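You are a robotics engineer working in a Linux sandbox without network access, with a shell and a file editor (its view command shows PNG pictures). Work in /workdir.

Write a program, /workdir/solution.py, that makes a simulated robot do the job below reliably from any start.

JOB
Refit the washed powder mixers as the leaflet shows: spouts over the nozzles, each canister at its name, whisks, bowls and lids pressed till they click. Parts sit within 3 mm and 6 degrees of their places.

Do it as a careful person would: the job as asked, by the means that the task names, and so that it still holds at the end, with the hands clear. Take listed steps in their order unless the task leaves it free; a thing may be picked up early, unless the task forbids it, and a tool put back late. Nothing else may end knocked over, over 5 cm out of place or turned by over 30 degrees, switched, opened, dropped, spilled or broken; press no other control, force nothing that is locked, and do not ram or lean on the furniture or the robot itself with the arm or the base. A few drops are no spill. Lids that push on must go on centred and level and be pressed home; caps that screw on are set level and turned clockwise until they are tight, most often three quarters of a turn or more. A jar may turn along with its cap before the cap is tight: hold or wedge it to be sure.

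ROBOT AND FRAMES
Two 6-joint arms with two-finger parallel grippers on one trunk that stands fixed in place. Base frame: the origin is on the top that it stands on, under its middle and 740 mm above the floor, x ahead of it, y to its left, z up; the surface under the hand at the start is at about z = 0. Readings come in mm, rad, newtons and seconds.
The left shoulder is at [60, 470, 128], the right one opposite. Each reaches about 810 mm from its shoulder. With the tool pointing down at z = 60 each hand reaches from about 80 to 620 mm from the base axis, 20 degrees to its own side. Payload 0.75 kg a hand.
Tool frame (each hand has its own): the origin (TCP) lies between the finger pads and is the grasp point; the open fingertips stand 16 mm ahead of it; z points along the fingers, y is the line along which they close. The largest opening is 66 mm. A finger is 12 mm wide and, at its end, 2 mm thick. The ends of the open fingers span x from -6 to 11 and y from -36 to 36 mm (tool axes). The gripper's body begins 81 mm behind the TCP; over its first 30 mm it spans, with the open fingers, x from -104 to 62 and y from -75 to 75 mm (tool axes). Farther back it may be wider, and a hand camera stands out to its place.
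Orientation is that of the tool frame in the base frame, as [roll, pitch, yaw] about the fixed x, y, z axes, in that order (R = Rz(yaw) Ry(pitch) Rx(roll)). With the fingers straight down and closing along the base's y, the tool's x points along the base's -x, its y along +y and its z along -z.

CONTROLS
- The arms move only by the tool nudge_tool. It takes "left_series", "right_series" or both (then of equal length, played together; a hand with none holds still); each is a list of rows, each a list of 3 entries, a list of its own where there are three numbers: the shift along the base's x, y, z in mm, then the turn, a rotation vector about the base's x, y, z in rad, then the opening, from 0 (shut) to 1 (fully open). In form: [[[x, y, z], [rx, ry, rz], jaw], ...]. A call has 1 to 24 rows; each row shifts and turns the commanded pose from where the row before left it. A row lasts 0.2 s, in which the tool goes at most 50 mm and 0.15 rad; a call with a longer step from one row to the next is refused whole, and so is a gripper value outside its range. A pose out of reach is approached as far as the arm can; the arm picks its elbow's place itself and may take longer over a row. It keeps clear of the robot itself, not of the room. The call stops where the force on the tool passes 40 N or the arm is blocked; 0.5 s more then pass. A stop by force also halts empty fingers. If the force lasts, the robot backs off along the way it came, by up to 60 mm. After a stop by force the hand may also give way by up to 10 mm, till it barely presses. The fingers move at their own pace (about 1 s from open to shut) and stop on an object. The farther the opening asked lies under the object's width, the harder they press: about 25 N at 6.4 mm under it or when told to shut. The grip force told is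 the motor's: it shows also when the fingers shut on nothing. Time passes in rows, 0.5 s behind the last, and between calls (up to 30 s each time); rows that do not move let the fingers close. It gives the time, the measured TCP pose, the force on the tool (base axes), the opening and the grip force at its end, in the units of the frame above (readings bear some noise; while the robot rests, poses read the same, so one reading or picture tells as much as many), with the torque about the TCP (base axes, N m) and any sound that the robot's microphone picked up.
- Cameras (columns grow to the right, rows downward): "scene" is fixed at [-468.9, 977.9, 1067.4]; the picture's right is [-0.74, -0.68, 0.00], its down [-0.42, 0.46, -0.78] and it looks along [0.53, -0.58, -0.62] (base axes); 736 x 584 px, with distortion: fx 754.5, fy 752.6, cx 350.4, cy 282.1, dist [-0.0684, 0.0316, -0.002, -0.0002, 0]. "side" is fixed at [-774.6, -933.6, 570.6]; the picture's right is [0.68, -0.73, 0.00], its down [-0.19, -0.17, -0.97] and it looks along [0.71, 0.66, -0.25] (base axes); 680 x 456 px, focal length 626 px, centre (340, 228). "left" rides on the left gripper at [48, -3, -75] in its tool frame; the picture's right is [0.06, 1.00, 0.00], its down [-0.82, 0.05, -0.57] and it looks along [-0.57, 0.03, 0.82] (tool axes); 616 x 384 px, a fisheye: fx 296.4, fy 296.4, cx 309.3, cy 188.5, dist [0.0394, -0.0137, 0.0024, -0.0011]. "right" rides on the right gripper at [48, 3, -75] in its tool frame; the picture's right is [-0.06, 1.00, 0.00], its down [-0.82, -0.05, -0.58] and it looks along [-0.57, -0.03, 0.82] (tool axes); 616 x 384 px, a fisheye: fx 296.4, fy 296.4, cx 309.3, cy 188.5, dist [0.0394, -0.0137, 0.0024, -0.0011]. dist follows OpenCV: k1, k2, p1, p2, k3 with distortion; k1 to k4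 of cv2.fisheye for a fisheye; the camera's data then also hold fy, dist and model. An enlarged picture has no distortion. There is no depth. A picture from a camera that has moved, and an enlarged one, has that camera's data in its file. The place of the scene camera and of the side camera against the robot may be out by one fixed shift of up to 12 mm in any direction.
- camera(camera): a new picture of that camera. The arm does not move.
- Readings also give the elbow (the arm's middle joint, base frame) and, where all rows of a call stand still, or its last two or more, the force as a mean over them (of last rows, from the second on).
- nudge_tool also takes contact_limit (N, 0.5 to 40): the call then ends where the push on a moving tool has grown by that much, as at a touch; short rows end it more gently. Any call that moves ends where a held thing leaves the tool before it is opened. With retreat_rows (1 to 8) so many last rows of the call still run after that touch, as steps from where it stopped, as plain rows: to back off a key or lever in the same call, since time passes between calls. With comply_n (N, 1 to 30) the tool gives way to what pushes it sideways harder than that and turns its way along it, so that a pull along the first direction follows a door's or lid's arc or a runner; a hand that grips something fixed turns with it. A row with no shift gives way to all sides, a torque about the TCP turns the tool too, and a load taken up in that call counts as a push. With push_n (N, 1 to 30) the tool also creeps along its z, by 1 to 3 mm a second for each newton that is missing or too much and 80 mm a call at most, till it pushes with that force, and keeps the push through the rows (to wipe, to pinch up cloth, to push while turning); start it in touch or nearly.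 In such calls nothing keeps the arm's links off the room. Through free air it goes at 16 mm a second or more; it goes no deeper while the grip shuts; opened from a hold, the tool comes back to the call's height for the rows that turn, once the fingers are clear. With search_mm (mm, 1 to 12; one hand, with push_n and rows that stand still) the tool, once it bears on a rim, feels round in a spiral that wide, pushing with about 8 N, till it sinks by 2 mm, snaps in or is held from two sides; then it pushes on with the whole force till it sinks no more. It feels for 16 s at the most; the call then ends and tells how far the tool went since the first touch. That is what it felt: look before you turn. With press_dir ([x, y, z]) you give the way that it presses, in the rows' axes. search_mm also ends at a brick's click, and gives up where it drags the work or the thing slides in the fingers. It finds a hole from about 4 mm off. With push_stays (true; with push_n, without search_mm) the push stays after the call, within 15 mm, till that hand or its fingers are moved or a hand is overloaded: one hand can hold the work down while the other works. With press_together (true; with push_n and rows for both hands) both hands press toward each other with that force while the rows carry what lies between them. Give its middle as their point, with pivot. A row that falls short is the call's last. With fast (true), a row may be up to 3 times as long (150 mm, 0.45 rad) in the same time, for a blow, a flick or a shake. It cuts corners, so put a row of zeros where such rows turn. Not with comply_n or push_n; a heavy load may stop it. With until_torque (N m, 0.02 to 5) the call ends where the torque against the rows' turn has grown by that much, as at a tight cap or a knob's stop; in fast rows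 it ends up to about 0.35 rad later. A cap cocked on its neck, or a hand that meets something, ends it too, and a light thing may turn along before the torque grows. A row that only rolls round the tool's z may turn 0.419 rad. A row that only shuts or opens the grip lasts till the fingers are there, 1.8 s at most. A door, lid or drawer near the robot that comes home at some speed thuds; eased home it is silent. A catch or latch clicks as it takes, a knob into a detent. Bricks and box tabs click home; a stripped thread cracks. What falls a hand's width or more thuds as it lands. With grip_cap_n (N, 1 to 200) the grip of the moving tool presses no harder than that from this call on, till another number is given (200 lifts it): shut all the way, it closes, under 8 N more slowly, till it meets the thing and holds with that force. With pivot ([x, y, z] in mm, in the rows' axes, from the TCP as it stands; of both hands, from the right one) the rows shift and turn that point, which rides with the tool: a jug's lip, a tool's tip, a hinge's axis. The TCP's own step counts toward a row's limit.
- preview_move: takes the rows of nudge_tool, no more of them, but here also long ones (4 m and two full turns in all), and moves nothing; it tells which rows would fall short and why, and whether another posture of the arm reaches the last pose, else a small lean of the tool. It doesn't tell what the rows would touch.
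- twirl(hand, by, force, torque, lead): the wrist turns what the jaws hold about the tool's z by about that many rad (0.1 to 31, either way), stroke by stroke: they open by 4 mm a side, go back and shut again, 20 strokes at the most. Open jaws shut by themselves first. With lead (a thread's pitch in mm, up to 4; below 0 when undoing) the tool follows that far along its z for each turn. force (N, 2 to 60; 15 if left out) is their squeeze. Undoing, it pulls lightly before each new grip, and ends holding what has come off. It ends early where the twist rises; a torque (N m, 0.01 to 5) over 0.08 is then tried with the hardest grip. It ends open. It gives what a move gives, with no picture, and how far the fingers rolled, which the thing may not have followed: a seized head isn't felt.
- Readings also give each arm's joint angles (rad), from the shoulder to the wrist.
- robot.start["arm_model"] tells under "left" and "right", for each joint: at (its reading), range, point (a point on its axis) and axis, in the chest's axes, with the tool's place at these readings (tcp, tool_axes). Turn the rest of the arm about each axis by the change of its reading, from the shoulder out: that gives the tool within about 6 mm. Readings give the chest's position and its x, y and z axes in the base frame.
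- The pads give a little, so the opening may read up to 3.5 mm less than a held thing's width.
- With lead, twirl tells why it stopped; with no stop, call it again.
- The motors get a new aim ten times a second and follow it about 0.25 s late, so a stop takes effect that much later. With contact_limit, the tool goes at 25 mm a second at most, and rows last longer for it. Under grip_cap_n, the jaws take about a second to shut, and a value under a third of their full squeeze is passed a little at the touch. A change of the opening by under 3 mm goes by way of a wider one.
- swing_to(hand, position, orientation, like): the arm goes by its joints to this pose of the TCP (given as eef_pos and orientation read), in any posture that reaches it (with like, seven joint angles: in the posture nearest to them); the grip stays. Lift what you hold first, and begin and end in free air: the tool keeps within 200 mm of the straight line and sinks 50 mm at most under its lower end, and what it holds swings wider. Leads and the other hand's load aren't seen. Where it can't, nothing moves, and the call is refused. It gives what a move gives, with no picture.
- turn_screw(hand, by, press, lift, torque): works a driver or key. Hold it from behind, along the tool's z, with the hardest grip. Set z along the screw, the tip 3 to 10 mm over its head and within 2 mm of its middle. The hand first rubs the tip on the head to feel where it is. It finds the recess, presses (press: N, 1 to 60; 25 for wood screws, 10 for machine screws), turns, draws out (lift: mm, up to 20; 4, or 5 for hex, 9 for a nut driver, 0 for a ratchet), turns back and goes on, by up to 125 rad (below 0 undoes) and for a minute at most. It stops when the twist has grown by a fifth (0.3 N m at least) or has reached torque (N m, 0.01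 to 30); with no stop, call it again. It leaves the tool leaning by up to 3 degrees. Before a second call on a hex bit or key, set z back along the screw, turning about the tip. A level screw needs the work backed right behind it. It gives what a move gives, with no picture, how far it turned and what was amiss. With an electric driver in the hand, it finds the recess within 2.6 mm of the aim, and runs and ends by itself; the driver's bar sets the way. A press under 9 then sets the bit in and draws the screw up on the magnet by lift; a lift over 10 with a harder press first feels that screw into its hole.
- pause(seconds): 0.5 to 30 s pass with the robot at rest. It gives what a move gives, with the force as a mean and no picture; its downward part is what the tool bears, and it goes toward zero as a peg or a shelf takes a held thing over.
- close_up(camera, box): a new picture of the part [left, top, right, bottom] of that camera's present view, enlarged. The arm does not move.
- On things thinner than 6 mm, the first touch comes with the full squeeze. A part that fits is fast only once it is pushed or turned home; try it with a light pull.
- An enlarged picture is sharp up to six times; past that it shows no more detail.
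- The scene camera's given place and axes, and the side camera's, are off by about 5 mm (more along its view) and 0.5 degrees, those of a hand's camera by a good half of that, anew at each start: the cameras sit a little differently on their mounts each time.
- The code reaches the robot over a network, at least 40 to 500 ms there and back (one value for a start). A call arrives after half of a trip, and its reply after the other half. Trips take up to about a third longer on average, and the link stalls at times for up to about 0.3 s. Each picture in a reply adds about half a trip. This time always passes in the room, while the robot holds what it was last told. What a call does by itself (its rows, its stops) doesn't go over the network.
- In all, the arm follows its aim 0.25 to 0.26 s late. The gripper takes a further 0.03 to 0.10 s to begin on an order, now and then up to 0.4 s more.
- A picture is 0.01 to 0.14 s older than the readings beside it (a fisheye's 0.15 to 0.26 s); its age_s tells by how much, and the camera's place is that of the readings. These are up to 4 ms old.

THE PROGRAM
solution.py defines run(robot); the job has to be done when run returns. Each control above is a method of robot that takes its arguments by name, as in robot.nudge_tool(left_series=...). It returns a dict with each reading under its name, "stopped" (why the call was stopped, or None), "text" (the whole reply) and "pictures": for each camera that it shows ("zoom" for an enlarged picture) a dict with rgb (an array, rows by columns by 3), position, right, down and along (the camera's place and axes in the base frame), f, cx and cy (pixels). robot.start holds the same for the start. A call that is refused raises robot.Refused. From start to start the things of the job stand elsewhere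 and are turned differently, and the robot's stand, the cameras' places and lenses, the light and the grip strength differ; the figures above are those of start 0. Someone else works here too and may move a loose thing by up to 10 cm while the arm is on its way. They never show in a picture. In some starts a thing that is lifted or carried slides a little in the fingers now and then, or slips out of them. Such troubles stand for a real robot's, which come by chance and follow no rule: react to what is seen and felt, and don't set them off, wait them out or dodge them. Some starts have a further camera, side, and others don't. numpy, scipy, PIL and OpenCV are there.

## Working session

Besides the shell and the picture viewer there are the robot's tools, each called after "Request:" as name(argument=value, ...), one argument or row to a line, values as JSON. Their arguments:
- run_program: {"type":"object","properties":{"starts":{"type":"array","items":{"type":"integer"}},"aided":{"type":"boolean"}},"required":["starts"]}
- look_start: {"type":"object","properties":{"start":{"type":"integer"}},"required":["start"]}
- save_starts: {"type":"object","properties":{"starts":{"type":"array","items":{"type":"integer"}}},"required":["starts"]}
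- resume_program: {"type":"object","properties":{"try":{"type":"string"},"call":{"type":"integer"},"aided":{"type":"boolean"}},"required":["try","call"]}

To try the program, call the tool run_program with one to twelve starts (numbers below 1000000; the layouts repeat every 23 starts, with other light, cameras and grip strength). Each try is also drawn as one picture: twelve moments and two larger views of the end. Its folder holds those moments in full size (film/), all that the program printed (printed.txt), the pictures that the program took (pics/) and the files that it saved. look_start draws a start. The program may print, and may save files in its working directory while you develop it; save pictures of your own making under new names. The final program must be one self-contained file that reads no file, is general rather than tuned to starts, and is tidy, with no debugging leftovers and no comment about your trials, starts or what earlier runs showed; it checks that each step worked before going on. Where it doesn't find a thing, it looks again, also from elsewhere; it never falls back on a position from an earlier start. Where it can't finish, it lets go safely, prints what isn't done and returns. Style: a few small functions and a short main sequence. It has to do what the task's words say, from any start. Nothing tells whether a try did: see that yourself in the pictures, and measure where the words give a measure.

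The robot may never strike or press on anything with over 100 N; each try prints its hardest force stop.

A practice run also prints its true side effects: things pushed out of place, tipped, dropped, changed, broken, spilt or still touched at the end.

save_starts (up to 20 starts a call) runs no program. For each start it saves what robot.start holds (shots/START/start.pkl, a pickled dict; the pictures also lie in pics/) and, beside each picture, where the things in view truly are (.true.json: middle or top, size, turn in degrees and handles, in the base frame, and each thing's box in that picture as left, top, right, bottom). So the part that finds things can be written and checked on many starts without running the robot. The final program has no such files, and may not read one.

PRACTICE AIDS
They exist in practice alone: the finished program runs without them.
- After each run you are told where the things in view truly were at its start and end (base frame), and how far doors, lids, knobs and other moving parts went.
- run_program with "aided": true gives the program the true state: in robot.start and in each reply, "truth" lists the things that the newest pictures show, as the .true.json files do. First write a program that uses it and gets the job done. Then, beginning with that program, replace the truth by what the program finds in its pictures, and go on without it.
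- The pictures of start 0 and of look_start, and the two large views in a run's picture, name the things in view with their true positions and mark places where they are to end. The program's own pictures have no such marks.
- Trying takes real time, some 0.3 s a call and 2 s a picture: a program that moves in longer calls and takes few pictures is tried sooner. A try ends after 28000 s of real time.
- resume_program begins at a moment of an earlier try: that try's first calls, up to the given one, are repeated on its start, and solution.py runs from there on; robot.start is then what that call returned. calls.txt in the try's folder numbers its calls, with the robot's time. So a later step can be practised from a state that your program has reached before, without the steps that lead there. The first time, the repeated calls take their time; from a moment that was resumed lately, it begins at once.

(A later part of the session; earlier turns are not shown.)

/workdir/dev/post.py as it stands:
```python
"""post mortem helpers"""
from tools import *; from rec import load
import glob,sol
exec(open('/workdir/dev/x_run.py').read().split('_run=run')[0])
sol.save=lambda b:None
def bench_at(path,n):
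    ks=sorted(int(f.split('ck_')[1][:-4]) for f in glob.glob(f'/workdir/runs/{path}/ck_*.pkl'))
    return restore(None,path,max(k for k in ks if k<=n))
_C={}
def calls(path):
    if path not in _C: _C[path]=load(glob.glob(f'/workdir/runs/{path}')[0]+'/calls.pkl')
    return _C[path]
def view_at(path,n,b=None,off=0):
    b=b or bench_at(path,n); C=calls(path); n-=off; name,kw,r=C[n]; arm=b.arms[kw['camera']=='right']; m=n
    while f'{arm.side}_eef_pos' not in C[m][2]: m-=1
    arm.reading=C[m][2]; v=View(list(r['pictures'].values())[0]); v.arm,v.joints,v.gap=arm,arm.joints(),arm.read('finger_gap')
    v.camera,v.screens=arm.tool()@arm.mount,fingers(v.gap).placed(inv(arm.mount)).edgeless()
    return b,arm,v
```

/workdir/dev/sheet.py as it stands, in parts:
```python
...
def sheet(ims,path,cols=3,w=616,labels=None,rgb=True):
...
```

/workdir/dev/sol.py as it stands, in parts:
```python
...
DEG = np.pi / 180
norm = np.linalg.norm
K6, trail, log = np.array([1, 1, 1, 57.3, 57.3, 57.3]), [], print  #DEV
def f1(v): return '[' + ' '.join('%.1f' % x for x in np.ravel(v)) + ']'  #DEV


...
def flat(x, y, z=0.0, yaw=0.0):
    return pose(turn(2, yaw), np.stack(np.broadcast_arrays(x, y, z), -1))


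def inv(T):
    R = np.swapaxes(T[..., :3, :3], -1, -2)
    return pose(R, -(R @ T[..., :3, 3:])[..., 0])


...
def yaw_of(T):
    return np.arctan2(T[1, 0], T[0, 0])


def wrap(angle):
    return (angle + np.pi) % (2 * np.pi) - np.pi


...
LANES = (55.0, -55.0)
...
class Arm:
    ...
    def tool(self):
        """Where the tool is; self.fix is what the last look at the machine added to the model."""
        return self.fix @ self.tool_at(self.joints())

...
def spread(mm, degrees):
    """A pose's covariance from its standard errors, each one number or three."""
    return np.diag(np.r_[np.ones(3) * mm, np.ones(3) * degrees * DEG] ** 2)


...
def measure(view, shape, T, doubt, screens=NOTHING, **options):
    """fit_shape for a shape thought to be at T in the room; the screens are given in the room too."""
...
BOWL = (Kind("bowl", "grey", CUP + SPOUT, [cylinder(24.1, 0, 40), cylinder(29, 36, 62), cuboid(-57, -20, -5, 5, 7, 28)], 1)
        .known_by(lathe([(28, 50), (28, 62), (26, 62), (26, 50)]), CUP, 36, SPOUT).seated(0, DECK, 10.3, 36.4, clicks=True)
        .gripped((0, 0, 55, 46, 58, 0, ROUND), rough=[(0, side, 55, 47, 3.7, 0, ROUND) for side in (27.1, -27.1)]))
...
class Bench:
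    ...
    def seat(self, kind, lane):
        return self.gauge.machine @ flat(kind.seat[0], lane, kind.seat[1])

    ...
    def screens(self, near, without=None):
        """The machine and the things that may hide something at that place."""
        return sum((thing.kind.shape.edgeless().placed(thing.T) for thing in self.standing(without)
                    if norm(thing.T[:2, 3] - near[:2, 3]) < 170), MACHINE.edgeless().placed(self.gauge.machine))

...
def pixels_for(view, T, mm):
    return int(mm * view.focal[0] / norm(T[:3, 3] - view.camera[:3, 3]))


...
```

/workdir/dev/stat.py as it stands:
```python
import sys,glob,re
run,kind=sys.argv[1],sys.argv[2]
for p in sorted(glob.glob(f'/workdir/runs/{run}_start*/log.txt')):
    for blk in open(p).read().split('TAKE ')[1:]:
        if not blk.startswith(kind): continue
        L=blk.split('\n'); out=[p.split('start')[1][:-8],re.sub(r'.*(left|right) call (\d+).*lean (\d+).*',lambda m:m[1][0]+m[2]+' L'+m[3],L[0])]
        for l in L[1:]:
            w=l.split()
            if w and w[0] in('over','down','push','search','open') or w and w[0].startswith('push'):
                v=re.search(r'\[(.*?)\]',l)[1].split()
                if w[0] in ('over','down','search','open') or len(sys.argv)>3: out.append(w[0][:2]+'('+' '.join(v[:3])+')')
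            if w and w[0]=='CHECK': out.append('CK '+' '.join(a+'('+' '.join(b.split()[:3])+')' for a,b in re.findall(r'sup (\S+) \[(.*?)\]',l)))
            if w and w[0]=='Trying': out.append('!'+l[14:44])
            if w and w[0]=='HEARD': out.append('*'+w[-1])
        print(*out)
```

```bash
cd /workdir; python3 dev/stat.py 022 seal | cut -c1-260; grep -n -m1 -A32 "TAKE seal" runs/022_start28/log.txt | cut -c1-150
```

```text
24 l36 L10 ov(0.2 0.3 14.7) do(-0.9 -0.1 3.9) op(-1.2 0.7 1.1) CK 0.73(0.1 0.0 0.4) 0.73(0.1 0.0 0.5)
24 l60 L30 !stopped in row 19 (left hand): op(-0.0 0.5 -0.4)
24 r88 L10 ov(-0.2 -0.2 13.6) do(0.2 0.6 4.5) se(-1.7 -0.0 2.3) op(-0.2 -4.0 2.8) CK 0.74(-0.5 -0.4 0.7) 0.74(-0.6 -0.4 1.0)
25 r36 L10 !the seal is not where it was
25 r50 L10 ov(-0.0 -0.4 13.8) do(0.2 0.1 4.9) se(-1.1 -0.2 1.5) op(-0.5 -1.3 1.7) CK 0.73(-0.2 -0.2 0.6) 0.73(-0.3 -0.2 0.8)
25 l73 L10 ov(1.3 -0.8 17.0) do(-0.3 0.4 1.0) op(-2.6 3.2 0.9) CK 0.73(-0.5 0.4 0.8) 0.74(-0.6 0.4 1.0)
27 l35 L10 *thud !the hand was stopped on its wa
27 l53 L20 ov(-0.6 0.0 12.6) do(-0.4 0.3 1.2) op(-0.4 3.0 1.8) CK 0.82(-0.1 0.9 1.0) 0.80(0.0 1.0 1.2)
27 r76 L20 ov(0.4 0.5 14.1) do(1.2 0.9 7.0) se(0.1 0.7 4.5) op(0.8 -3.7 5.9) CK 0.75(-0.5 -0.1 0.8) 0.75(-0.6 -0.1 0.9)
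28 l35 L10 ov(0.3 -0.3 16.4) do(-0.2 -0.4 5.6) se(-1.9 0.5 2.2) op(-0.0 3.5 2.2) CK 0.68(0.2 -0.3 0.4) 0.68(0.1 -0.4 0.5)
28 l58 L20 ov(0.0 -0.8 16.0) do(2.3 -1.8 4.8) se(1.9 -0.3 -0.2) op(0.8 -4.7 0.2) CK 0.48(0.5 -1.5 2.8) 0.65(0.1 -0.2 5.0) !the seal does not sit right
28 r84 L20 !the seal did not come up !the seal is not in the fingers !no hand can get at the seal !no hand can get at the seal !no hand can get at the seal !no hand can get at the seal !no hand can get at the seal !no hand can get at the seal !no hand can get 
29 r35 L10 !the seal is not where it was
29 r48 L10 ov(0.4 -0.0 16.3) do(1.0 -0.8 5.6) se(-1.3 -0.0 1.9) op(-2.6 -2.3 1.8) CK 0.72(-0.1 -0.1 0.4) 0.72(-0.2 -0.1 0.5)
29 l75 L10 ov(-0.4 0.6 11.4) do(1.6 -0.7 5.2) se(-0.7 0.0 -0.8) op(-0.1 -1.2 -0.8) CK 0.75(-0.5 -0.2 0.5) 0.76(-0.6 -0.1 0.7)
31 l36 L10 ov(-0.6 0.0 12.1) do(1.3 -0.4 4.6) se(-1.5 0.2 1.5) op(-0.4 -0.6 1.5) CK 0.74(-0.2 -0.3 0.5) 0.73(-0.3 -0.3 0.6)
31 l59 L20 op(-0.5 -0.6 2.0)
31 r80 L10 ov(-0.1 0.1 12.9) do(2.1 0.0 6.7) se(0.2 -0.2 1.2) op(0.6 -0.4 1.3) CK 0.76(-0.3 0.1 0.4) 0.77(-0.4 0.1 0.6)
37 l35 L10 ov(0.0 0.3 11.6) do(1.7 0.2 5.0) se(-0.6 -0.5 2.4) op(-1.0 -1.4 2.7) CK 0.75(-0.4 -0.3 0.6) 0.75(-0.5 -0.3 0.9)
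37 l60 L10 ov(-0.1 0.5 10.9) do(2.5 -1.6 7.6) se(2.4 -1.1 3.5) op(2.5 -1.8 3.4) CK 0.29(0.7 2.0 0.6) 0.51(0.6 -0.7 6.8)
39 r36 L10 ov(-0.2 0.3 11.2) do(0.9 1.6 7.6) se(1.2 0.9 2.7) op(1.3 0.4 3.0) CK 0.78(-0.4 0.0 0.5) 0.78(-0.5 0.0 0.7)
39 l59 L10 ov(0.0 0.6 11.3) do(2.2 -0.9 5.6) se(-0.6 -0.4 -0.2) op(-0.3 -0.8 0.0) CK 0.73(-0.2 0.1 0.5) 0.73(-0.3 0.1 0.6)
42 l36 L10 ov(-0.2 -0.0 12.3) do(1.6 -1.6 8.4) se(1.3 -0.6 2.6) op(2.3 -1.6 2.5) CK 0.34(-0.1 0.3 -0.9) 0.49(-0.9 -0.2 7.4)
42 l62 L20 ov(0.6 0.3 15.3) do(0.0 0.5 2.7) op(0.2 1.0 1.2) CK 0.86(0.3 0.4 0.9) 0.84(0.4 0.5 1.1)
44 l32 L10 ov(-0.0 -0.1 14.4) do(0.2 -0.0 2.0) op(0.1 0.3 1.9) CK 0.71(0.2 -0.4 0.8) 0.70(0.1 -0.4 1.0)
44 r55 L20 ov(-0.3 -0.1 12.8) do(-1.0 0.5 4.1) op(0.0 0.5 1.5) CK 0.89(-0.2 0.0 0.5) 0.90(-0.1 0.1 0.6)
45 l33 L10 ov(0.3 0.3 11.7) do(1.6 -0.4 4.9) se(-0.8 -0.1 2.1) op(-1.7 0.5 2.3) CK 0.76(-0.4 0.1 0.6) 0.77(-0.5 0.0 0.8)
45 r59 L10 ov(0.0 -0.0 12.6) do(0.8 0.6 7.5) se(-1.4 -0.6 2.3) op(-1.5 -0.0 2.7) CK 0.80(-0.2 0.4 0.8) 0.80(-0.3 0.4 1.0)
49 l32 L10 ov(-0.1 -0.7 16.0) do(-0.2 0.1 1.2) op(-0.9 0.7 1.4) CK 0.71(-0.2 0.3 0.8) 0.72(-0.4 0.3 1.0)
49 r69 L10 ov(0.2 -0.1 13.1) do(2.1 0.5 4.5) se(0.3 -0.2 1.1) op(0.8 0.9 1.0) CK 0.81(-0.6 -0.0 0.7) 0.80(-0.6 -0.0 0.8)
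19:TAKE seal left call 35 cost 0.3 lean 10 width 40.0 direct True
20-  see seal 38 sup 0.81 400 [0.2 1.1 2.3 0.1 0.0 -1.1]
21-  settle 10.7,-39.0/2.0 0.6,-0.0/0.3
22-  see seal 40 sup 0.87 400 [0.4 0.1 0.2 -0.1 -0.1 -0.5]
23-  settle 4.4,-23.2/0.2 1.0,0.9/0.3
24-  gap 22.2 5.5 [1.0 -0.7 1.4 0.2 -0.1 0.2]
25-  held 44 sup 0.82 380 [0.1 -0.0 0.2 -0.1 0.0 -1.6] 2 gap 22.2
26-  turn cost 0.6
27-  path room -3
28-  held 47 sup 0.70 391 [-0.4 -0.0 0.5 0.1 0.8 -1.9] 2 gap 22.2
29-  mach sup 0.83 1029 [-0.1 -0.7 -0.7 0.0 -0.1 0.1]
30-  settle 9.3,-35.6/2.4 1.0,2.8/0.2
31-  held 49 sup 0.74 384 [-0.7 -0.2 0.7 -0.3 -0.1 -0.6] 2 gap 38.5
32-  mach sup 0.85 689 [-0.2 -0.2 0.4 0.1 0.1 -0.1]
33-  settle 1.9,-3.8/0.7 0.4,-2.6/0.6
34-   over [0.3 -0.3 16.4 -0.1 -0.3 -0.5] F [-1.4 3.6 0.5] gap 39.2
35-   down [-0.2 -0.4 5.6 -0.2 -0.6 -0.4] F [-1.1 1.3 8.8] gap 39.2
36-   push [-0.7 -0.5 3.1 -0.2 -0.5 -0.4] F [-0.8 0.1 3.9] gap 39.2
37-  held 53 sup 0.70 398 [-0.3 0.0 0.0 -0.3 6.4 -0.3] 2 gap 39.2
38-  mach sup 0.82 576 [-0.3 -0.0 -0.2 0.1 -0.1 0.1]
39-   search [-1.9 0.5 2.2 -1.4 5.5 -1.1] F [-3.2 -0.9 10.0] gap 39.2
40-   open [-0.0 3.5 2.2 -0.9 5.9 -1.7] F [-2.6 -0.1 5.0] gap 57.7
41-  mach sup 0.82 1289 [0.7 0.1 -0.5 -0.2 -0.1 -0.1]
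42-  CHECK seal 58 sup 0.68 [0.2 -0.3 0.4 -0.7 0.0 0.1] sup 0.68 [0.1 -0.4 0.5 -0.8 0.2 0.0]
43-TAKE seal left call 58 cost 0.6 lean 20 width 40.0 direct True
44-  see seal 60 sup 0.92 400 [1.3 0.8 2.1 -0.3 0.0 -0.3]
45-  settle 17.0,-56.5/2.4 0.6,1.1/0.2
46-  see seal 62 sup 0.95 400 [0.3 -0.1 -0.3 0.2 0.3 -0.2]
47-  settle 6.0,-21.7/0.4 0.9,-0.5/0.3
48-  gap 22.6 5.6 [2.2 -0.1 0.9 -0.2 -0.2 0.2]
49-  held 66 sup 0.85 402 [2.1 -1.2 1.5 -0.1 -1.0 -0.5] 2 gap 22.6
50-  turn cost 0.6
51-  path room -2
```

```bash
cd /workdir; ls runs/022_start37 | head -30; grep -n "CHECK seal" runs/022_start{37,42,28}/log.txt; cat dev/show.py; grep -n -i "seal" runs/022_start37/*.txt | grep -v log.txt | cut -c1-250 | head
```

```text
calls.pkl
calls.txt
ck_106.pkl
ck_35.pkl
ck_60.pkl
ck_83.pkl
film
film.png
log.txt
pics
printed.txt
solution.py
runs/022_start37/log.txt:42:  CHECK seal 60 sup 0.75 [-0.4 -0.3 0.6 0.1 0.2 0.2] sup 0.75 [-0.5 -0.3 0.9 0.4 0.4 1.5]
runs/022_start37/log.txt:66:  CHECK seal 83 sup 0.29 [0.7 2.0 0.6 -0.2 2.7 0.3] sup 0.51 [0.6 -0.7 6.8 4.6 7.8 -0.9]
runs/022_start42/log.txt:42:  CHECK seal 62 sup 0.34 [-0.1 0.3 -0.9 -0.9 2.1 0.3] sup 0.49 [-0.9 -0.2 7.4 0.8 7.5 0.7]
runs/022_start42/log.txt:64:  CHECK seal 88 sup 0.86 [0.3 0.4 0.9 -0.1 -1.9 0.1] sup 0.84 [0.4 0.5 1.1 0.3 -2.6 0.4]
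runs/022_start28/log.txt:42:  CHECK seal 58 sup 0.68 [0.2 -0.3 0.4 -0.7 0.0 0.1] sup 0.68 [0.1 -0.4 0.5 -0.8 0.2 0.0]
runs/022_start28/log.txt:67:  CHECK seal 84 sup 0.48 [0.5 -1.5 2.8 -2.3 3.5 -0.1] sup 0.65 [0.1 -0.2 5.0 9.8 10.9 -0.3]
from tools import *; from rec import load
import glob
run=glob.glob(f'runs/{sys.argv[1]}*')[0]; C=load(run+'/calls.pkl'); ims=[]; lab=[]
for n in map(int,sys.argv[2].split(',')):
    while not C[n][2].get('pictures'): n+=1
    p=list(C[n][2]['pictures'].values())[0]; ims.append((255*(p['rgb']/255.)**.7).astype(np.uint8)); lab.append(n)
sheet(ims,'pics/a.png',cols=min(len(ims),int(sys.argv[4]) if len(sys.argv)>4 else 4),w=int(sys.argv[3]) if len(sys.argv)>3 else 380,labels=lab)
```

```bash
cd /workdir; export OMP_NUM_THREADS=1 OPENBLAS_NUM_THREADS=1; cat dev/tools.py | head -50; cat > dev/t22.py <<'E'
from post import *
ims=[]
for run,n in (('022_start37',82),('022_start42',61),('022_start28',83)):
    b,arm,v=view_at(run,n)
    ims.append((255*(v.rgb/255.)**.7).astype(np.uint8))
sheet(ims,'pics/a.png',cols=3,w=420)
E
rm -f pics/a.png; python3 dev/t22.py
```

```text
import sys,pickle; sys.path.insert(0,'/workdir/dev')
from sol import *; from sheet import sheet
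np.set_printoptions(precision=2,suppress=True,linewidth=170)
def draw(view,fit,scale=2,img=None):
    im=cv2.resize(view.rgb,None,fx=scale,fy=scale,interpolation=cv2.INTER_CUBIC) if img is None else img
    if img is None: im=(255*(im/255.)**.7).astype(np.uint8)
    if fit.count:
        px=view.project(apply(fit.T,fit.rows[:,:3]))
        for p,v in zip(px,fit.vote):
            cv2.circle(im,tuple(np.rint(((p+.5)*scale-.5)*8).astype(int)),20,(0,255,0) if v>.5 else (255,255,0) if v>.15 else (255,0,255),-1,cv2.LINE_AA,3)
    return im
def wire(view,shape,T,scale=2,img=None,col=(0,255,255),screens=NOTHING):
    im=cv2.resize(view.rgb,None,fx=scale,fy=scale,interpolation=cv2.INTER_CUBIC) if img is None else img
    rows=seen_edges(view,shape,T,screens)
    for p in view.project(apply(T,rows[:,:3])): cv2.circle(im,tuple(np.rint(((p+.5)*scale-.5)*8).astype(int)),8,col,-1,cv2.LINE_AA,3)
    return im
def fit_dims(build,P,free,views,Ts,screens=None,iters=4,spreads=None,stages=(6,3),sig=1.5):
    """joint fit of dimensions and poses"""
    P=dict(P); Ts=list(Ts); P0=dict(P)
    for it in range(iters):
        S=build(**P); S.edges=np.c_[S.edges,np.arange(len(S.edges))]
        dS=[(build(**{**P,k:P[k]+1e-4}).edges[:,:3]-S.edges[:,:3])/1e-4 for k in free]
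        H=np.eye(len(free))/sig**2; g=np.array([P0[k]-P[k] for k in free])/sig**2; fits=[]
        for i,v in enumerate(views):
            sp=spreads[i] if spreads else spread(5,3)
            f=fit_shape(v,S,Ts[i],sp,screens[i] if screens else NOTHING,stages=stages); fits.append(f); Ts[i]=f.T
            if not f.count: continue
            J=pixel_jacobian(v,f.rows,f.T,f.normals); idx=f.rows[:,14].astype(int)
            K=np.stack([np.sum(J[:,:3]*(d[idx]@f.T[:3,:3].T),1) for d in dS],1)
            A=J.T@(J*f.w[:,None])+np.linalg.inv(sp); B=J.T@(K*f.w[:,None])
            H+=K.T@(K*f.w[:,None])-B.T@np.linalg.solve(A,B); g+=K.T@(f.w*f.miss)-B.T@np.linalg.solve(A,J.T@(f.w*f.miss))
        d=np.linalg.solve(H,g)
        for k,x in zip(free,d): P[k]+=x
    sd=np.sqrt(np.diag(np.linalg.inv(H)))
    print('  '.join(f'{k}={P[k]:.2f}({s:.2f})' for k,s in zip(free,sd))); print('support',[round(float(f.support),2) for f in fits])
    return P,Ts,fitsTraceback (most recent call last):
  File "/workdir/dev/t22.py", line 4, in <module>
    b,arm,v=view_at(run,n)
            ~~~~~~~^^^^^^^
  File "/workdir/dev/post.py", line 14, in view_at
    b=b or bench_at(path,n); C=calls(path); n-=off; name,kw,r=C[n]; arm=b.arms[kw['camera']=='right']; m=n
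                                                                               ~~^^^^^^^^^^
KeyError: 'camera'
```

View /workdir/pics/a.png

```text
The path /workdir/pics/a.png does not exist. Please provide a valid path.
```

```bash
cd /workdir; export OMP_NUM_THREADS=1 OPENBLAS_NUM_THREADS=1; rm -f pics/a.png; sed -i 's/,82),/,83),/; s/,61),/,62),/; s/,83)):/,84)):/' dev/t22.py; python3 dev/t22.py
```

```text
(no output)
```

View /workdir/pics/a.png

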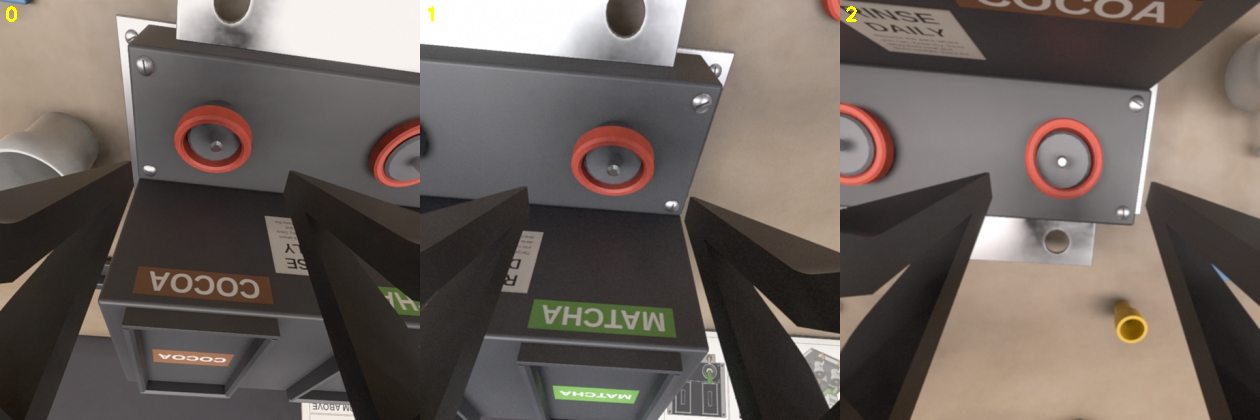

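```bash
cd /workdir; for k in nozzle whisk; do python3 dev/stat.py 022 $k | cut -c1-230 | sed -E 's/ 0\.[0-9]+\([^)]*\)$//' ; done
```

```text
24 r204 L0 ov(-0.4 0.1 25.6) do(-1.0 -0.2 1.9) op(-1.6 -6.3 0.2) CK 0.73(-0.6 -0.4 -0.2)
24 r230 L30 ov(-0.8 0.4 24.1) do(4.5 5.5 20.9) se(0.1 -0.7 -0.6) op(-0.5 3.0 -0.1) CK 0.73(1.2 -0.1 -0.6)
25 r176 L0 ov(-0.5 0.1 25.0) do(-0.9 0.7 4.2) op(-2.7 -1.4 -0.8) CK 0.74(-0.8 -0.4 -0.4)
25 l202 L0 ov(0.1 -0.8 22.2) do(0.3 -1.5 3.9) op(0.5 0.6 -0.6) CK 0.73(0.3 1.2 0.0)
27 r152 L0 ov(0.4 -0.6 24.7) do(-1.9 1.9 18.6) se(1.5 -0.4 -0.1) op(1.1 0.6 0.0) CK 0.73(-0.3 0.3 -0.5)
27 l175 L10 ov(-0.1 -1.6 27.3) do(-0.5 0.2 1.4) op(-0.6 5.4 2.0) CK 0.71(-0.1 0.4 -0.4)
29 r153 L0 ov(0.1 -0.0 23.6) do(-0.7 -0.1 5.2) op(1.7 -0.8 0.8) CK 0.71(0.3 -0.3 -0.4)
29 l176 L10 ov(-0.2 -0.2 24.6) do(-2.8 -2.0 14.8) se(1.7 0.9 0.7) op(2.5 0.7 1.3) CK 0.70(-0.7 0.6 -0.5)
31 r160 L0 ov(0.1 0.2 24.4) do(0.5 0.6 1.8) op(-0.3 -0.9 -2.0) CK 0.78(-0.0 -0.3 -0.3)
31 l185 L10 ov(-0.2 -0.6 22.2) do(-0.5 -0.7 4.0) op(-1.5 1.7 0.6) CK 0.70(-0.4 -0.5 0.1)
39 l125 L30 ov(0.2 -0.6 24.7) do(9.3 -3.2 18.5) se(-2.6 -0.3 1.5) op(-0.5 8.5 2.5) CK 0.68(0.6 0.2 0.0)
39 r155 L50 !the nozzle did not come up
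39 r180 L50 !stopped in row 7 (right hand):
39 r190 L50 !stopped in row 11 (right hand)
39 r196 L50 !stopped in row 7 (right hand):
39 r203 L50 !stopped in row 7 (right hand):
39 r210 L50 !stopped in row 11 (right hand)
39 r216 L50 !stopped in row 12 (right hand)
39 r222 L50 !the nozzle did not come up op(-0.2 -0.6 -0.9)
39 r241 L0 !the hand was stopped on its wa
39 r259 L0 ov(0.0 -0.1 26.3) do(-0.7 2.8 17.1) se(-6.0 -1.4 10.1) op(5.5 1.3 17.5) CK 0.38(1.3 1.6 -0.0)
42 r139 L0 ov(-0.4 -0.5 23.8) do(0.5 0.4 3.5) op(-0.6 0.0 -0.7) CK 0.73(0.1 -0.1 -0.3)
42 r165 L10 ov(-2.2 -0.7 26.0) do(1.6 0.7 4.8) op(1.1 -2.0 -0.0) CK 0.72(0.7 -0.5 -0.1)
44 r155 L0 ov(-0.0 0.2 22.7) do(1.3 1.6 3.8) op(-0.6 0.6 1.3) CK 0.70(0.2 -0.1 -0.4)
44 l180 L10 ov(0.5 0.5 24.9) do(0.4 0.2 4.2) se(0.0 -1.1 4.8) op(0.5 0.1 4.7) CK 0.73(0.1 0.3 -0.3)
45 r141 L0 ov(0.1 -0.5 24.2) do(1.4 1.1 2.0) op(0.2 -3.0 -1.1) CK 0.72(0.3 -0.2 -0.1)
45 l168 L0 ov(-0.9 -0.6 27.7) do(0.1 0.4 2.0) op(0.7 1.8 0.1) CK 0.71(-0.1 0.5 -0.6)
49 l54 L30 op(0.2 -0.2 2.1)
49 r151 L0 ov(-0.3 -0.3 26.1) do(0.3 -0.1 -0.5) op(-0.4 -0.9 -0.9) CK 0.74(0.1 -0.7 -0.7)
49 l173 L0 ov(0.4 -0.1 24.4) do(0.2 -0.8 1.3) op(-0.7 -0.1 -1.6) CK 0.70(0.4 0.5 -0.9)
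24 l114 L10 !the whisk is not where it was
24 l125 L10 ov(0.5 -1.6 12.1) do(0.3 0.0 5.1) *snap op(-1.4 1.6 1.5) CK 0.79(-0.4 0.1 0.9)
24 l152 L35 op(-0.6 0.7 0.3)
24 r175 L10 ov(-1.3 0.2 10.2) do(-0.6 0.8 6.1) *snap se(-0.6 0.0 3.0) op(-0.6 0.0 2.9) CK 0.80(-0.3 0.1 1.1)
25 r99 L10 ov(0.6 0.1 12.5) do(-0.4 -0.0 5.2) *snap op(-1.1 -1.0 1.1) CK 0.76(-0.4 0.1 1.1)
25 l126 L10 !the whisk did not come up
25 l147 L10 ov(0.5 2.3 12.9) do(1.2 -0.6 6.3) se(-1.3 -0.2 2.6) *snap op(-4.0 5.7 1.1) CK 0.79(-0.2 -0.1 0.9)
27 l101 L10 ov(0.0 -0.4 13.0) do(-0.1 -0.3 6.2) *snap op(-1.6 -0.1 -1.9) CK 0.83(-0.2 0.1 0.3)
27 r125 L10 ov(0.5 -0.9 11.5) do(0.1 0.3 5.6) *snap op(-2.4 -0.1 0.5) CK 0.83(-0.2 0.0 0.3)
29 l99 L10 ov(-0.3 -0.1 11.2) do(-0.4 -0.1 5.7) *snap op(-0.7 0.5 1.9) CK 0.86(-0.2 -0.0 0.5)
29 r123 L10 ov(-0.2 0.0 10.2) do(-0.2 0.3 5.4) *snap op(-0.0 -0.1 1.0) CK 0.76(-0.4 0.1 1.4)
31 l104 L10 ov(0.2 -0.6 14.5) do(-0.3 -0.0 5.5) *snap op(-1.7 1.7 -0.1) CK 0.82(-0.2 0.0 0.3)
31 l138 L20 ov(0.3 -0.5 13.4) do(0.1 -0.3 4.6) *snap op(-1.8 -0.8 0.1) CK 0.77(-0.2 0.1 0.3)
37 l83 L10 ov(0.5 0.2 12.7) do(-0.3 -0.2 4.9) *snap op(-1.3 0.7 0.6) CK 0.79(-0.3 -0.0 0.5)
37 l106 L30 !no clear way for the hand
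37 l106 L30 !no clear way for the hand
37 l106 L30 !no clear way for the hand
37 l106 L30 !no clear way for the hand
37 l106 L30 !no clear way for the hand
37 l106 L30 !no clear way for the hand
37 l106 L30 !no clear way for the hand
37 l106 L30 !no clear way for the hand
37 l106 L30 !no clear way for the hand
37 l106 L30 !no clear way for the hand
37 l106 L30 !no clear way for the hand
39 l83 L10 ov(-0.5 0.0 11.3) do(-0.1 -0.0 5.5) *snap op(-0.5 -0.2 1.9) CK 0.80(-0.3 0.0 0.9)
39 l105 L10 ov(-0.1 -0.4 13.9) *snap do(0.0 0.5 2.9) op(-1.0 0.6 2.4) CK 0.78(0.0 0.0 0.9)
42 r88 L10 ov(-0.0 0.3 14.1) do(-0.5 0.1 5.1) *snap op(-1.8 -1.1 0.8) CK 0.83(-0.2 0.1 -0.1)
42 l113 L10 ov(0.4 -0.1 13.2) do(0.6 0.1 9.8) *snap op(-0.6 0.7 1.0) CK 0.84(0.0 0.1 0.5)
44 r82 L10 ov(-0.5 -0.1 15.5) do(-0.5 0.4 4.0) *snap op(-1.4 -0.9 1.7) CK 0.83(-0.3 0.1 0.9)
44 l107 L5 op(-0.6 0.4 3.4)
44 l124 L10 ov(0.5 -0.1 14.0) do(1.8 -0.8 6.1) *snap se(-3.7 0.3 1.5) op(-3.8 -0.2 1.4) CK 0.81(-0.2 -0.1 0.8)
45 l85 L10 ov(-0.5 -1.3 11.0) do(-0.1 -0.0 6.3) *snap se(-1.3 -0.1 2.9) op(-2.2 -0.6 2.7) CK 0.77(-0.2 -0.1 1.1)
45 l113 L10 ov(0.1 0.4 10.8) do(-0.1 0.1 5.9) *snap op(-1.9 -0.4 1.1) CK 0.84(-0.3 0.0 0.3)
49 l92 L10 ov(-0.6 -0.0 11.6) do(-0.3 -0.2 6.3) *snap se(-1.5 -0.2 4.3) op(-0.9 -1.0 3.6) CK 0.78(-0.4 0.0 1.5)
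49 r120 L20 ov(-0.1 0.4 15.5) do(-0.5 -0.1 6.1) *snap op(-0.2 -1.7 -0.9) CK 0.92(-0.2 -0.0 0.4)
```

```bash
cd /workdir; export OMP_NUM_THREADS=1 OPENBLAS_NUM_THREADS=1; cat > dev/t23.py <<'E'
from post import *
def dump(run,side,a,b):
    C=calls(run); p0=None
    for n in range(a,b):
        name,kw,r=C[n]
        if name!='nudge_tool' or f'{side}_series' not in kw: continue
        p=np.array(r[f'{side}_eef_pos']); p0=p if p0 is None else p0
        rows=kw[f'{side}_series']
        print(n,len(rows),f1(np.sum([x[0] for x in rows],0)),'jaw %.2f'%rows[-1][2],{k:v for k,v in kw.items() if 'series' not in k and k!='press_dir'},'P',f1(p-p0),'F',f1(r[f'{side}_contact_force']),'gap',r[f'{side}_finger_gap'],r.get('heard') or '')
if __name__=='__main__': dump(sys.argv[1],sys.argv[2],int(sys.argv[3]),int(sys.argv[4]))
E
python3 dev/t23.py 022_start24 right 220 231; echo; python3 dev/t23.py 022_start27 left 190 202;  echo; python3 dev/t23.py 022_start28 left 48 59
```

```text
220 8 [-0.0 -2.5 0.0] jaw 0.00 {} P [0.0 0.0 0.0] F [-1.8 -4.4 0.4] gap 21.1 
221 7 [0.8 1.4 -0.0] jaw 0.00 {} P [1.2 2.1 -0.4] F [-0.3 -1.4 0.0] gap 21.1 
222 8 [-1.1 -2.0 0.0] jaw 0.00 {} P [0.0 0.8 -0.2] F [0.2 -0.3 0.1] gap 21.1 
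223 14 [-1.3 -2.4 -28.3] jaw 0.00 {} P [-0.6 0.4 -23.8] F [1.3 0.2 1.4] gap 21.1 
224 6 [0.0 0.0 0.0] jaw 0.00 {'push_n': 5} P [-0.4 0.6 -26.1] F [0.2 0.2 5.0] gap 21.1 
227 4 [0.0 0.0 0.0] jaw 0.00 {'push_n': 1, 'comply_n': 1} P [-0.6 0.3 -26.0] F [0.9 0.6 3.1] gap 21.1 
228 2 [0.0 0.0 0.0] jaw 0.62 {'grip_cap_n': 200} P [-1.0 -4.8 -25.4] F [-1.8 -5.3 6.6] gap 40.6 
229 14 [0.2 4.2 65.7] jaw 0.62 {} P [-1.0 -0.4 27.7] F [0.4 0.8 -2.4] gap 41.3 

191 9 [-2.2 -1.6 -5.2] jaw 0.00 {} P [0.0 0.0 0.0] F [0.1 2.0 1.9] gap 21.9 
192 7 [0.3 -1.1 0.1] jaw 0.00 {} P [-0.4 0.1 -1.4] F [-0.4 3.0 -0.3] gap 21.9 
193 7 [0.6 -1.4 0.1] jaw 0.00 {} P [1.1 -1.6 -1.2] F [0.4 0.4 1.2] gap 21.9 
194 7 [-1.9 1.0 -0.3] jaw 0.00 {} P [-0.2 -1.5 -1.6] F [0.6 -0.9 1.2] gap 21.9 
195 8 [1.8 -3.8 13.8] jaw 0.00 {} P [-0.2 -2.6 3.7] F [0.8 -2.8 -2.5] gap 21.9 
196 14 [2.5 7.8 -38.0] jaw 0.00 {} P [-0.4 -0.5 -22.5] F [-1.0 -0.4 5.2] gap 21.9 
197 6 [0.0 0.0 0.0] jaw 0.00 {'push_n': 5} P [-0.4 -0.5 -22.5] F [-1.4 -0.9 6.8] gap 21.9 
200 4 [0.0 0.0 0.0] jaw 0.00 {'push_n': 1, 'comply_n': 1} P [-0.4 -0.5 -22.4] F [0.1 -0.7 0.4] gap 21.9 
201 2 [0.0 0.0 0.0] jaw 0.62 {'grip_cap_n': 200} P [-0.4 4.1 -22.1] F [-3.1 3.4 8.9] gap 39.8 

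48 14 [-9.9 -0.9 -36.3] jaw 0.00 {} P [0.0 0.0 0.0] F [0.6 -2.1 0.6] gap 38.5 
50 9 [3.5 -2.8 -0.2] jaw 0.00 {} P [2.0 -0.3 -1.1] F [-1.4 3.6 0.5] gap 39.2 
51 12 [-1.8 3.2 -19.8] jaw 0.00 {} P [1.2 -0.5 -11.9] F [-1.1 1.3 8.8] gap 39.2 
52 6 [0.0 0.0 0.0] jaw 0.00 {'push_n': 5} P [0.7 -0.7 -14.5] F [-0.8 0.1 3.9] gap 39.2 
54 6 [0.0 0.0 0.0] jaw 0.00 {'push_n': 8, 'search_mm': 4} P [-0.1 0.5 -15.0] F [-3.2 -0.9 10.0] gap 39.2 
55 4 [0.0 0.0 0.0] jaw 0.00 {'push_n': 1, 'comply_n': 1} P [0.1 0.7 -14.9] F [-2.2 -2.4 1.5] gap 39.2 
56 2 [0.0 0.0 0.0] jaw 0.88 {'grip_cap_n': 200} P [2.1 3.4 -15.1] F [-2.6 -0.1 5.0] gap 57.7 
57 14 [-6.9 -1.4 67.1] jaw 0.88 {} P [3.7 11.9 34.2] F [-0.1 0.3 -3.2] gap 58.5 
```

```bash
cd /workdir; export OMP_NUM_THREADS=1 OPENBLAS_NUM_THREADS=1; cat > dev/t24.py <<'E'
from post import *
for run,side,n in (('022_start24','right',227),('022_start27','left',200),('022_start28','left',55)):
    C=calls(run)
    for m in (n-3,n,n+1):
        r=C[m][2]
        if f'{side}_joint angles' in r: print(m,f1(1000*np.array(r[f'{side}_joint angles'])),'F',f1(r[f'{side}_contact_force']),'M',r[f'{side}_moment'])
    print(C[n][2]['text'][:700])
    print('---')
    
E
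python3 dev/t24.py | cut -c1-400 | head -60
```

```text
224 [1063.0 321.0 0.0 1738.0 5.0 1091.0 -2100.0] F [0.2 0.2 5.0] M [0.12, -0.03, 0.01]
227 [1063.0 321.0 0.0 1738.0 5.0 1093.0 -2100.0] F [0.9 0.6 3.1] M [0.1, -0.07, 0.01]
228 [1059.0 319.0 0.0 1738.0 0.0 1119.0 -2100.0] F [-1.8 -5.3 6.6] M [-0.03, 0.08, 0.03]
time: 548.7
left_eef_pos: [307.9, 464.6, 318.8]
left_orientation: [3.142, 0.099, -3.051]
left_contact_force: [-0.7, 0.6, -0.7]
left_mean force: [-0.01, -0.03, 0.12]
left_moment: [0.02, 0.02, 0.0]
left_finger_gap: 30.8
left_grip_force: 0.1
left_joint angles: [0.031, -0.387, 0.0, 1.656, -0.012, 1.775, 0.119]
left_elbow: [1.9, 472.0, 428.2]
right_eef_pos: [260.4, -108.2, 53.4]
right_orientation: [3.134, 0.011, 0.018]
right_contact_force: [0.9, 0.6, 3.1]
right_mean force: [0.48, -0.31, 3.25]
right_moment: [0.1, -0.07, 0.01]
right_finger_gap: 21.1
right_grip_force: 22.5
right_joint angles: [1.063, 0.321, 0.0, 1.738, 0.005, 1.093, -2.1]
right_elbow: [133.0, -338.0, 394.1]
right joints allow a turn
---
197 [1260.0 222.0 0.0 1894.0 -180.0 965.0 1368.0] F [-1.4 -0.9 6.8] M [-0.02, 0.05, -0.04]
200 [1260.0 222.0 0.0 1894.0 -180.0 965.0 1368.0] F [0.1 -0.7 0.4] M [-0.13, -0.04, -0.09]
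201 [1257.0 220.0 0.0 1895.0 -180.0 986.0 1368.0] F [-3.1 3.4 8.9] M [0.05, 0.1, -0.08]
time: 471.4
left_eef_pos: [208.7, 103.7, 55.0]
left_orientation: [-3.121, 0.162, -3.128]
left_contact_force: [0.1, -0.7, 0.4]
left_mean force: [-0.3, -1.03, 3.01]
left_moment: [-0.13, -0.04, -0.09]
left_finger_gap: 21.9
left_grip_force: 22.7
left_joint angles: [1.26, 0.222, 0.0, 1.894, -0.18, 0.965, 1.368]
left_elbow: [97.9, 352.2, 408.1]
right_eef_pos: [309.1, -468.8, 334.7]
right_orientation: [-3.056, 0.04, -3.124]
right_contact_force: [0.2, 0.4, 0.5]
right_mean force: [0.55, 0.01, 0.3]
right_moment: [0.01, -0.01, 0.02]
right_finger_gap: 41.2
right_grip_force: 0.1
right_joint angles: [0.075, -0.328, 0.0, 1.552, -0.091, 1.883, 0.028]
right_elbow: [20.0, -473.0, 431.0]
left joints allow a tu
---
52 [1127.0 461.0 0.0 1457.0 -243.0 1117.0 1246.0] F [-0.8 0.1 3.9] M [0.13, 0.01, -0.04]
55 [1124.0 445.0 0.0 1485.0 -239.0 1086.0 1230.0] F [-2.2 -2.4 1.5] M [-0.21, -0.03, 0.05]
56 [1119.0 445.0 0.0 1484.0 -236.0 1094.0 1218.0] F [-2.6 -0.1 5.0] M [0.09, 0.04, 0.07]
time: 153.5
left_eef_pos: [309.4, 45.5, 74.3]
left_orientation: [-3.106, 0.25, -3.129]
left_contact_force: [-2.2, -2.4, 1.5]
left_mean force: [-2.39, -1.87, 3.31]
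left_moment: [-0.21, -0.03, 0.05]
left_finger_gap: 39.2
left_grip_force: 6.7
left_joint angles: [1.124, 0.445, 0.0, 1.485, -0.239, 1.086, 1.23]
```

```bash
cd /workdir; export OMP_NUM_THREADS=1 OPENBLAS_NUM_THREADS=1; cat > dev/t25.py <<'E'
from post import *
import re
for p in sorted(glob.glob('/workdir/runs/022_start*/log.txt')):
    run=p.split('/')[-2]
    for l in open(p):
        m=re.match(r'\s+(see|CHECK) bowl (\d+)',l)
        if not m: continue
        n=int(m[2]); b=bench_at(run,n-1); 
        b,arm,v=view_at(run,n,b)
        bowls=[t for t in b.things if t.kind is BOWL]
        if m[1]=='see':
            part=min(bowls,key=lambda t:norm(t.T[:2,3]-arm.tool()[:2,3])); T=part.T
        else:
            T=min((b.seat(BOWL,y) for y in LANES),key=lambda U:norm(U[:2,3]-arm.tool()[:2,3])); part=None
        doubt=spread((6,6,2.5),(.7,.7,4)); sc=b.screens(T,part)
        f=max((measure(v,BOWL.shape,T,doubt,sc,reach=pixels_for(v,T,mm),stages=(12,6,4)) for mm in (6,15)),key=lambda f:f.support)
        fs=[measure(v,BOWL.shape,f.T@flat(0,0,0,a*DEG),doubt,sc,stages=(6,4,3)) for a in (0,-8,8,-16,16)]
        cam=inv(f.T)@v.camera
        print(run[-2:],m[1][:3],n,'az %4.0f'%(wrap(np.arctan2(cam[1,3],cam[0,3])-np.pi)/DEG),' '.join('%5.1f:%.2f'%(wrap(yaw_of(g.T)-yaw_of(T))/DEG,g.support) for g in fs))
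E
python3 dev/t25.py
```

```text
24 see 262 az   -5  -0.3:0.75  -9.5:0.67   5.3:0.66 -16.6:0.67  15.0:0.66
24 see 264 az    1  -0.2:0.77  -8.0:0.71   5.6:0.72 -15.9:0.71  15.3:0.71
24 CHE 284 az    0   0.2:0.76  -7.4:0.65   6.0:0.68 -16.3:0.66  17.5:0.68
24 see 286 az   16  -0.9:0.65 -10.5:0.60   7.3:0.60 -15.8:0.60  14.8:0.60
24 see 288 az   14  -1.0:0.65 -10.7:0.59   8.2:0.60 -17.1:0.58  14.5:0.57
24 CHE 305 az   12   0.6:0.70 -10.5:0.62   7.5:0.63 -14.1:0.63  16.1:0.62
25 see 236 az    4  -0.4:0.72  -9.2:0.68   5.4:0.69 -15.2:0.68  16.3:0.67
25 see 238 az   -2  -0.2:0.72  -8.4:0.65   6.0:0.65 -16.0:0.65  15.2:0.64
25 CHE 254 az   -2  -0.3:0.76 -11.8:0.68   5.9:0.67 -15.9:0.67  14.8:0.68
25 see 256 az   31  -2.3:0.81  -7.8:0.73   4.5:0.75 -17.5:0.72  13.4:0.73
25 see 258 az   36  -2.4:0.81  -7.4:0.74   4.7:0.73 -16.9:0.72  12.2:0.72
25 CHE 282 az   50   0.6:0.82 -10.8:0.76   4.0:0.77 -15.5:0.78  16.7:0.73
27 see 206 az   -2  -0.5:0.73  -9.2:0.65   9.6:0.64 -15.0:0.64  14.4:0.63
27 see 208 az   -6  -0.5:0.78  -8.7:0.71   6.6:0.68 -15.9:0.69  14.5:0.69
27 CHE 227 az   -5   0.1:0.75  -6.6:0.67   4.6:0.67 -15.6:0.66  16.3:0.67
27 see 230 az   48  -0.3:0.72  -8.1:0.66   5.1:0.65 -16.5:0.66  14.8:0.65
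27 see 232 az   58  -0.2:0.72  -7.7:0.67   7.1:0.65 -16.4:0.69  13.0:0.64
27 CHE 249 az   52   0.3:0.75 -11.5:0.73   7.0:0.71 -12.8:0.73  17.4:0.70
29 see 213 az   -1   0.1:0.72  -8.3:0.63   9.8:0.64 -16.5:0.63  14.8:0.63
29 see 215 az   -5   0.2:0.76  -8.2:0.68   9.8:0.67 -15.7:0.67  15.8:0.66
29 CHE 238 az    0  -0.1:0.73  -5.1:0.65   6.1:0.65 -16.5:0.64  15.1:0.66
29 see 240 az -155   0.7:0.68  -7.3:0.65  10.1:0.66 -13.3:0.64  16.5:0.66
29 see 242 az -153  -0.9:0.59  -8.6:0.60   7.3:0.59 -15.2:0.60  15.4:0.60
29 see 259 az    3  -0.8:0.71  -8.3:0.63   6.0:0.64 -17.2:0.63  13.9:0.63
29 see 262 az    5  -0.6:0.68  -7.5:0.58   6.6:0.59 -16.7:0.58  15.9:0.57
29 CHE 281 az   -1   0.0:0.78  -7.0:0.69   4.5:0.69 -18.1:0.71  15.5:0.68
31 see 214 az    5  -0.9:0.76  -9.6:0.69   8.9:0.68 -17.3:0.68  14.0:0.66
31 see 216 az   -7  -0.6:0.71  -9.2:0.64   5.7:0.65 -17.0:0.72  14.3:0.72
31 CHE 234 az   -6   0.5:0.77  -5.6:0.69   5.8:0.69 -14.6:0.69  17.1:0.70
31 see 236 az   31  -0.2:0.64  -8.9:0.60   6.5:0.61 -17.4:0.58  16.2:0.60
31 see 238 az   27  -0.2:0.72  -7.8:0.65   6.2:0.67 -17.2:0.63  15.5:0.66
31 CHE 256 az   26   0.0:0.70  -5.6:0.68   8.6:0.68 -16.8:0.66  19.2:0.68
39 see 290 az  -12  -0.4:0.77  -8.8:0.70   6.5:0.68 -16.3:0.69  15.8:0.68
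39 see 292 az   -6  -0.3:0.76  -9.7:0.69   5.7:0.68 -14.9:0.68  16.1:0.67
39 CHE 314 az   -2   0.1:0.78  -7.9:0.67   5.7:0.68 -13.5:0.70  17.9:0.69
39 see 316 az   99   0.3:0.79  -8.1:0.74   7.1:0.75 -14.0:0.75  14.5:0.73
39 see 318 az  101   0.2:0.73  -9.0:0.70   6.4:0.70 -15.1:0.70  16.3:0.69
39 see 334 az   -3  -4.0:0.66 -11.1:0.65   5.1:0.72 -19.6:0.65  13.5:0.64
39 see 336 az    2  -2.4:0.63  -9.9:0.61   5.0:0.71 -18.7:0.61  13.1:0.64
39 CHE 360 az   -5   1.2:0.68  -6.8:0.66  13.1:0.71 -15.6:0.63  13.3:0.71
42 see 194 az    5  -0.8:0.75  -8.5:0.66   7.2:0.65 -15.6:0.65  14.5:0.65
42 see 196 az   -5  -0.8:0.70  -8.0:0.63   6.9:0.62 -16.5:0.64  15.1:0.61
42 CHE 212 az   -0   0.7:0.80  -5.1:0.73   6.2:0.73 -14.6:0.72  18.0:0.73
42 see 214 az   15  -0.9:0.64 -10.2:0.61   4.6:0.63 -18.0:0.60  16.7:0.61
42 see 217 az   11  -0.9:0.62  -7.7:0.56   6.2:0.59 -16.5:0.55  14.8:0.58
42 CHE 240 az   13   0.7:0.70  -9.0:0.69   5.8:0.70 -19.2:0.69  16.9:0.70
44 see 211 az  159  -3.8:0.66  -8.2:0.66   4.9:0.64 -19.6:0.66  14.2:0.63
44 see 213 az  156  -1.0:0.62  -9.4:0.63   7.6:0.62 -18.0:0.63  15.5:0.63
44 CHE 233 az  159  -3.4:0.73 -11.7:0.73   7.0:0.72 -21.9:0.72  12.4:0.69
44 see 235 az  135   0.5:0.72 -11.2:0.69  11.4:0.68 -14.8:0.68  16.1:0.67
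44 see 237 az  146  -0.6:0.62  -8.5:0.62   7.3:0.63 -16.8:0.62  15.5:0.60
44 see 255 az    3  -0.3:0.71  -8.8:0.62   9.3:0.64 -15.1:0.63  14.9:0.64
44 see 258 az    4  -0.1:0.64  -8.0:0.54   7.0:0.55 -16.7:0.53  16.5:0.53
44 CHE 280 az   -4   0.8:0.75  -6.5:0.67   8.2:0.65 -15.1:0.66  15.9:0.66
45 see 199 az    4  -1.7:0.78 -10.7:0.70   3.8:0.70 -16.3:0.72  13.9:0.69
45 see 201 az   -2  -1.7:0.73 -10.2:0.65   4.5:0.64 -16.3:0.64  13.4:0.64
45 CHE 217 az    0  -0.0:0.78  -5.8:0.68   5.3:0.70 -14.9:0.68  17.1:0.70
45 see 219 az   28  -2.7:0.85  -7.6:0.77   4.5:0.78 -17.9:0.76  13.7:0.76
45 see 221 az   30  -2.6:0.85  -8.6:0.78   4.8:0.78 -16.4:0.76  11.2:0.77
45 CHE 246 az   35  -0.3:0.84 -11.9:0.76   6.6:0.76 -15.6:0.80  16.5:0.75
49 see 201 az   -7   2.3:0.73  -9.0:0.79   8.7:0.70 -12.7:0.70  19.4:0.69
49 see 203 az   -7   2.9:0.70  -7.0:0.69  10.6:0.69 -12.5:0.70  19.3:0.67
49 CHE 226 az  -10   3.5:0.69  -3.1:0.70  12.7:0.67 -14.2:0.77  17.2:0.69
49 see 228 az -154   0.7:0.73  -7.2:0.69   6.7:0.69 -12.6:0.68  17.1:0.68
49 see 230 az -157  -1.1:0.66  -9.3:0.65   6.9:0.66 -15.9:0.65  14.7:0.66
49 see 245 az    7   0.4:0.70  -6.8:0.62   6.9:0.63 -14.6:0.61  16.2:0.62
49 see 248 az    7   0.6:0.66  -6.5:0.57   8.6:0.56 -14.8:0.54  16.8:0.55
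49 CHE 272 az    6   0.1:0.69  -5.2:0.60   5.9:0.62 -16.4:0.63  14.9:0.61
```

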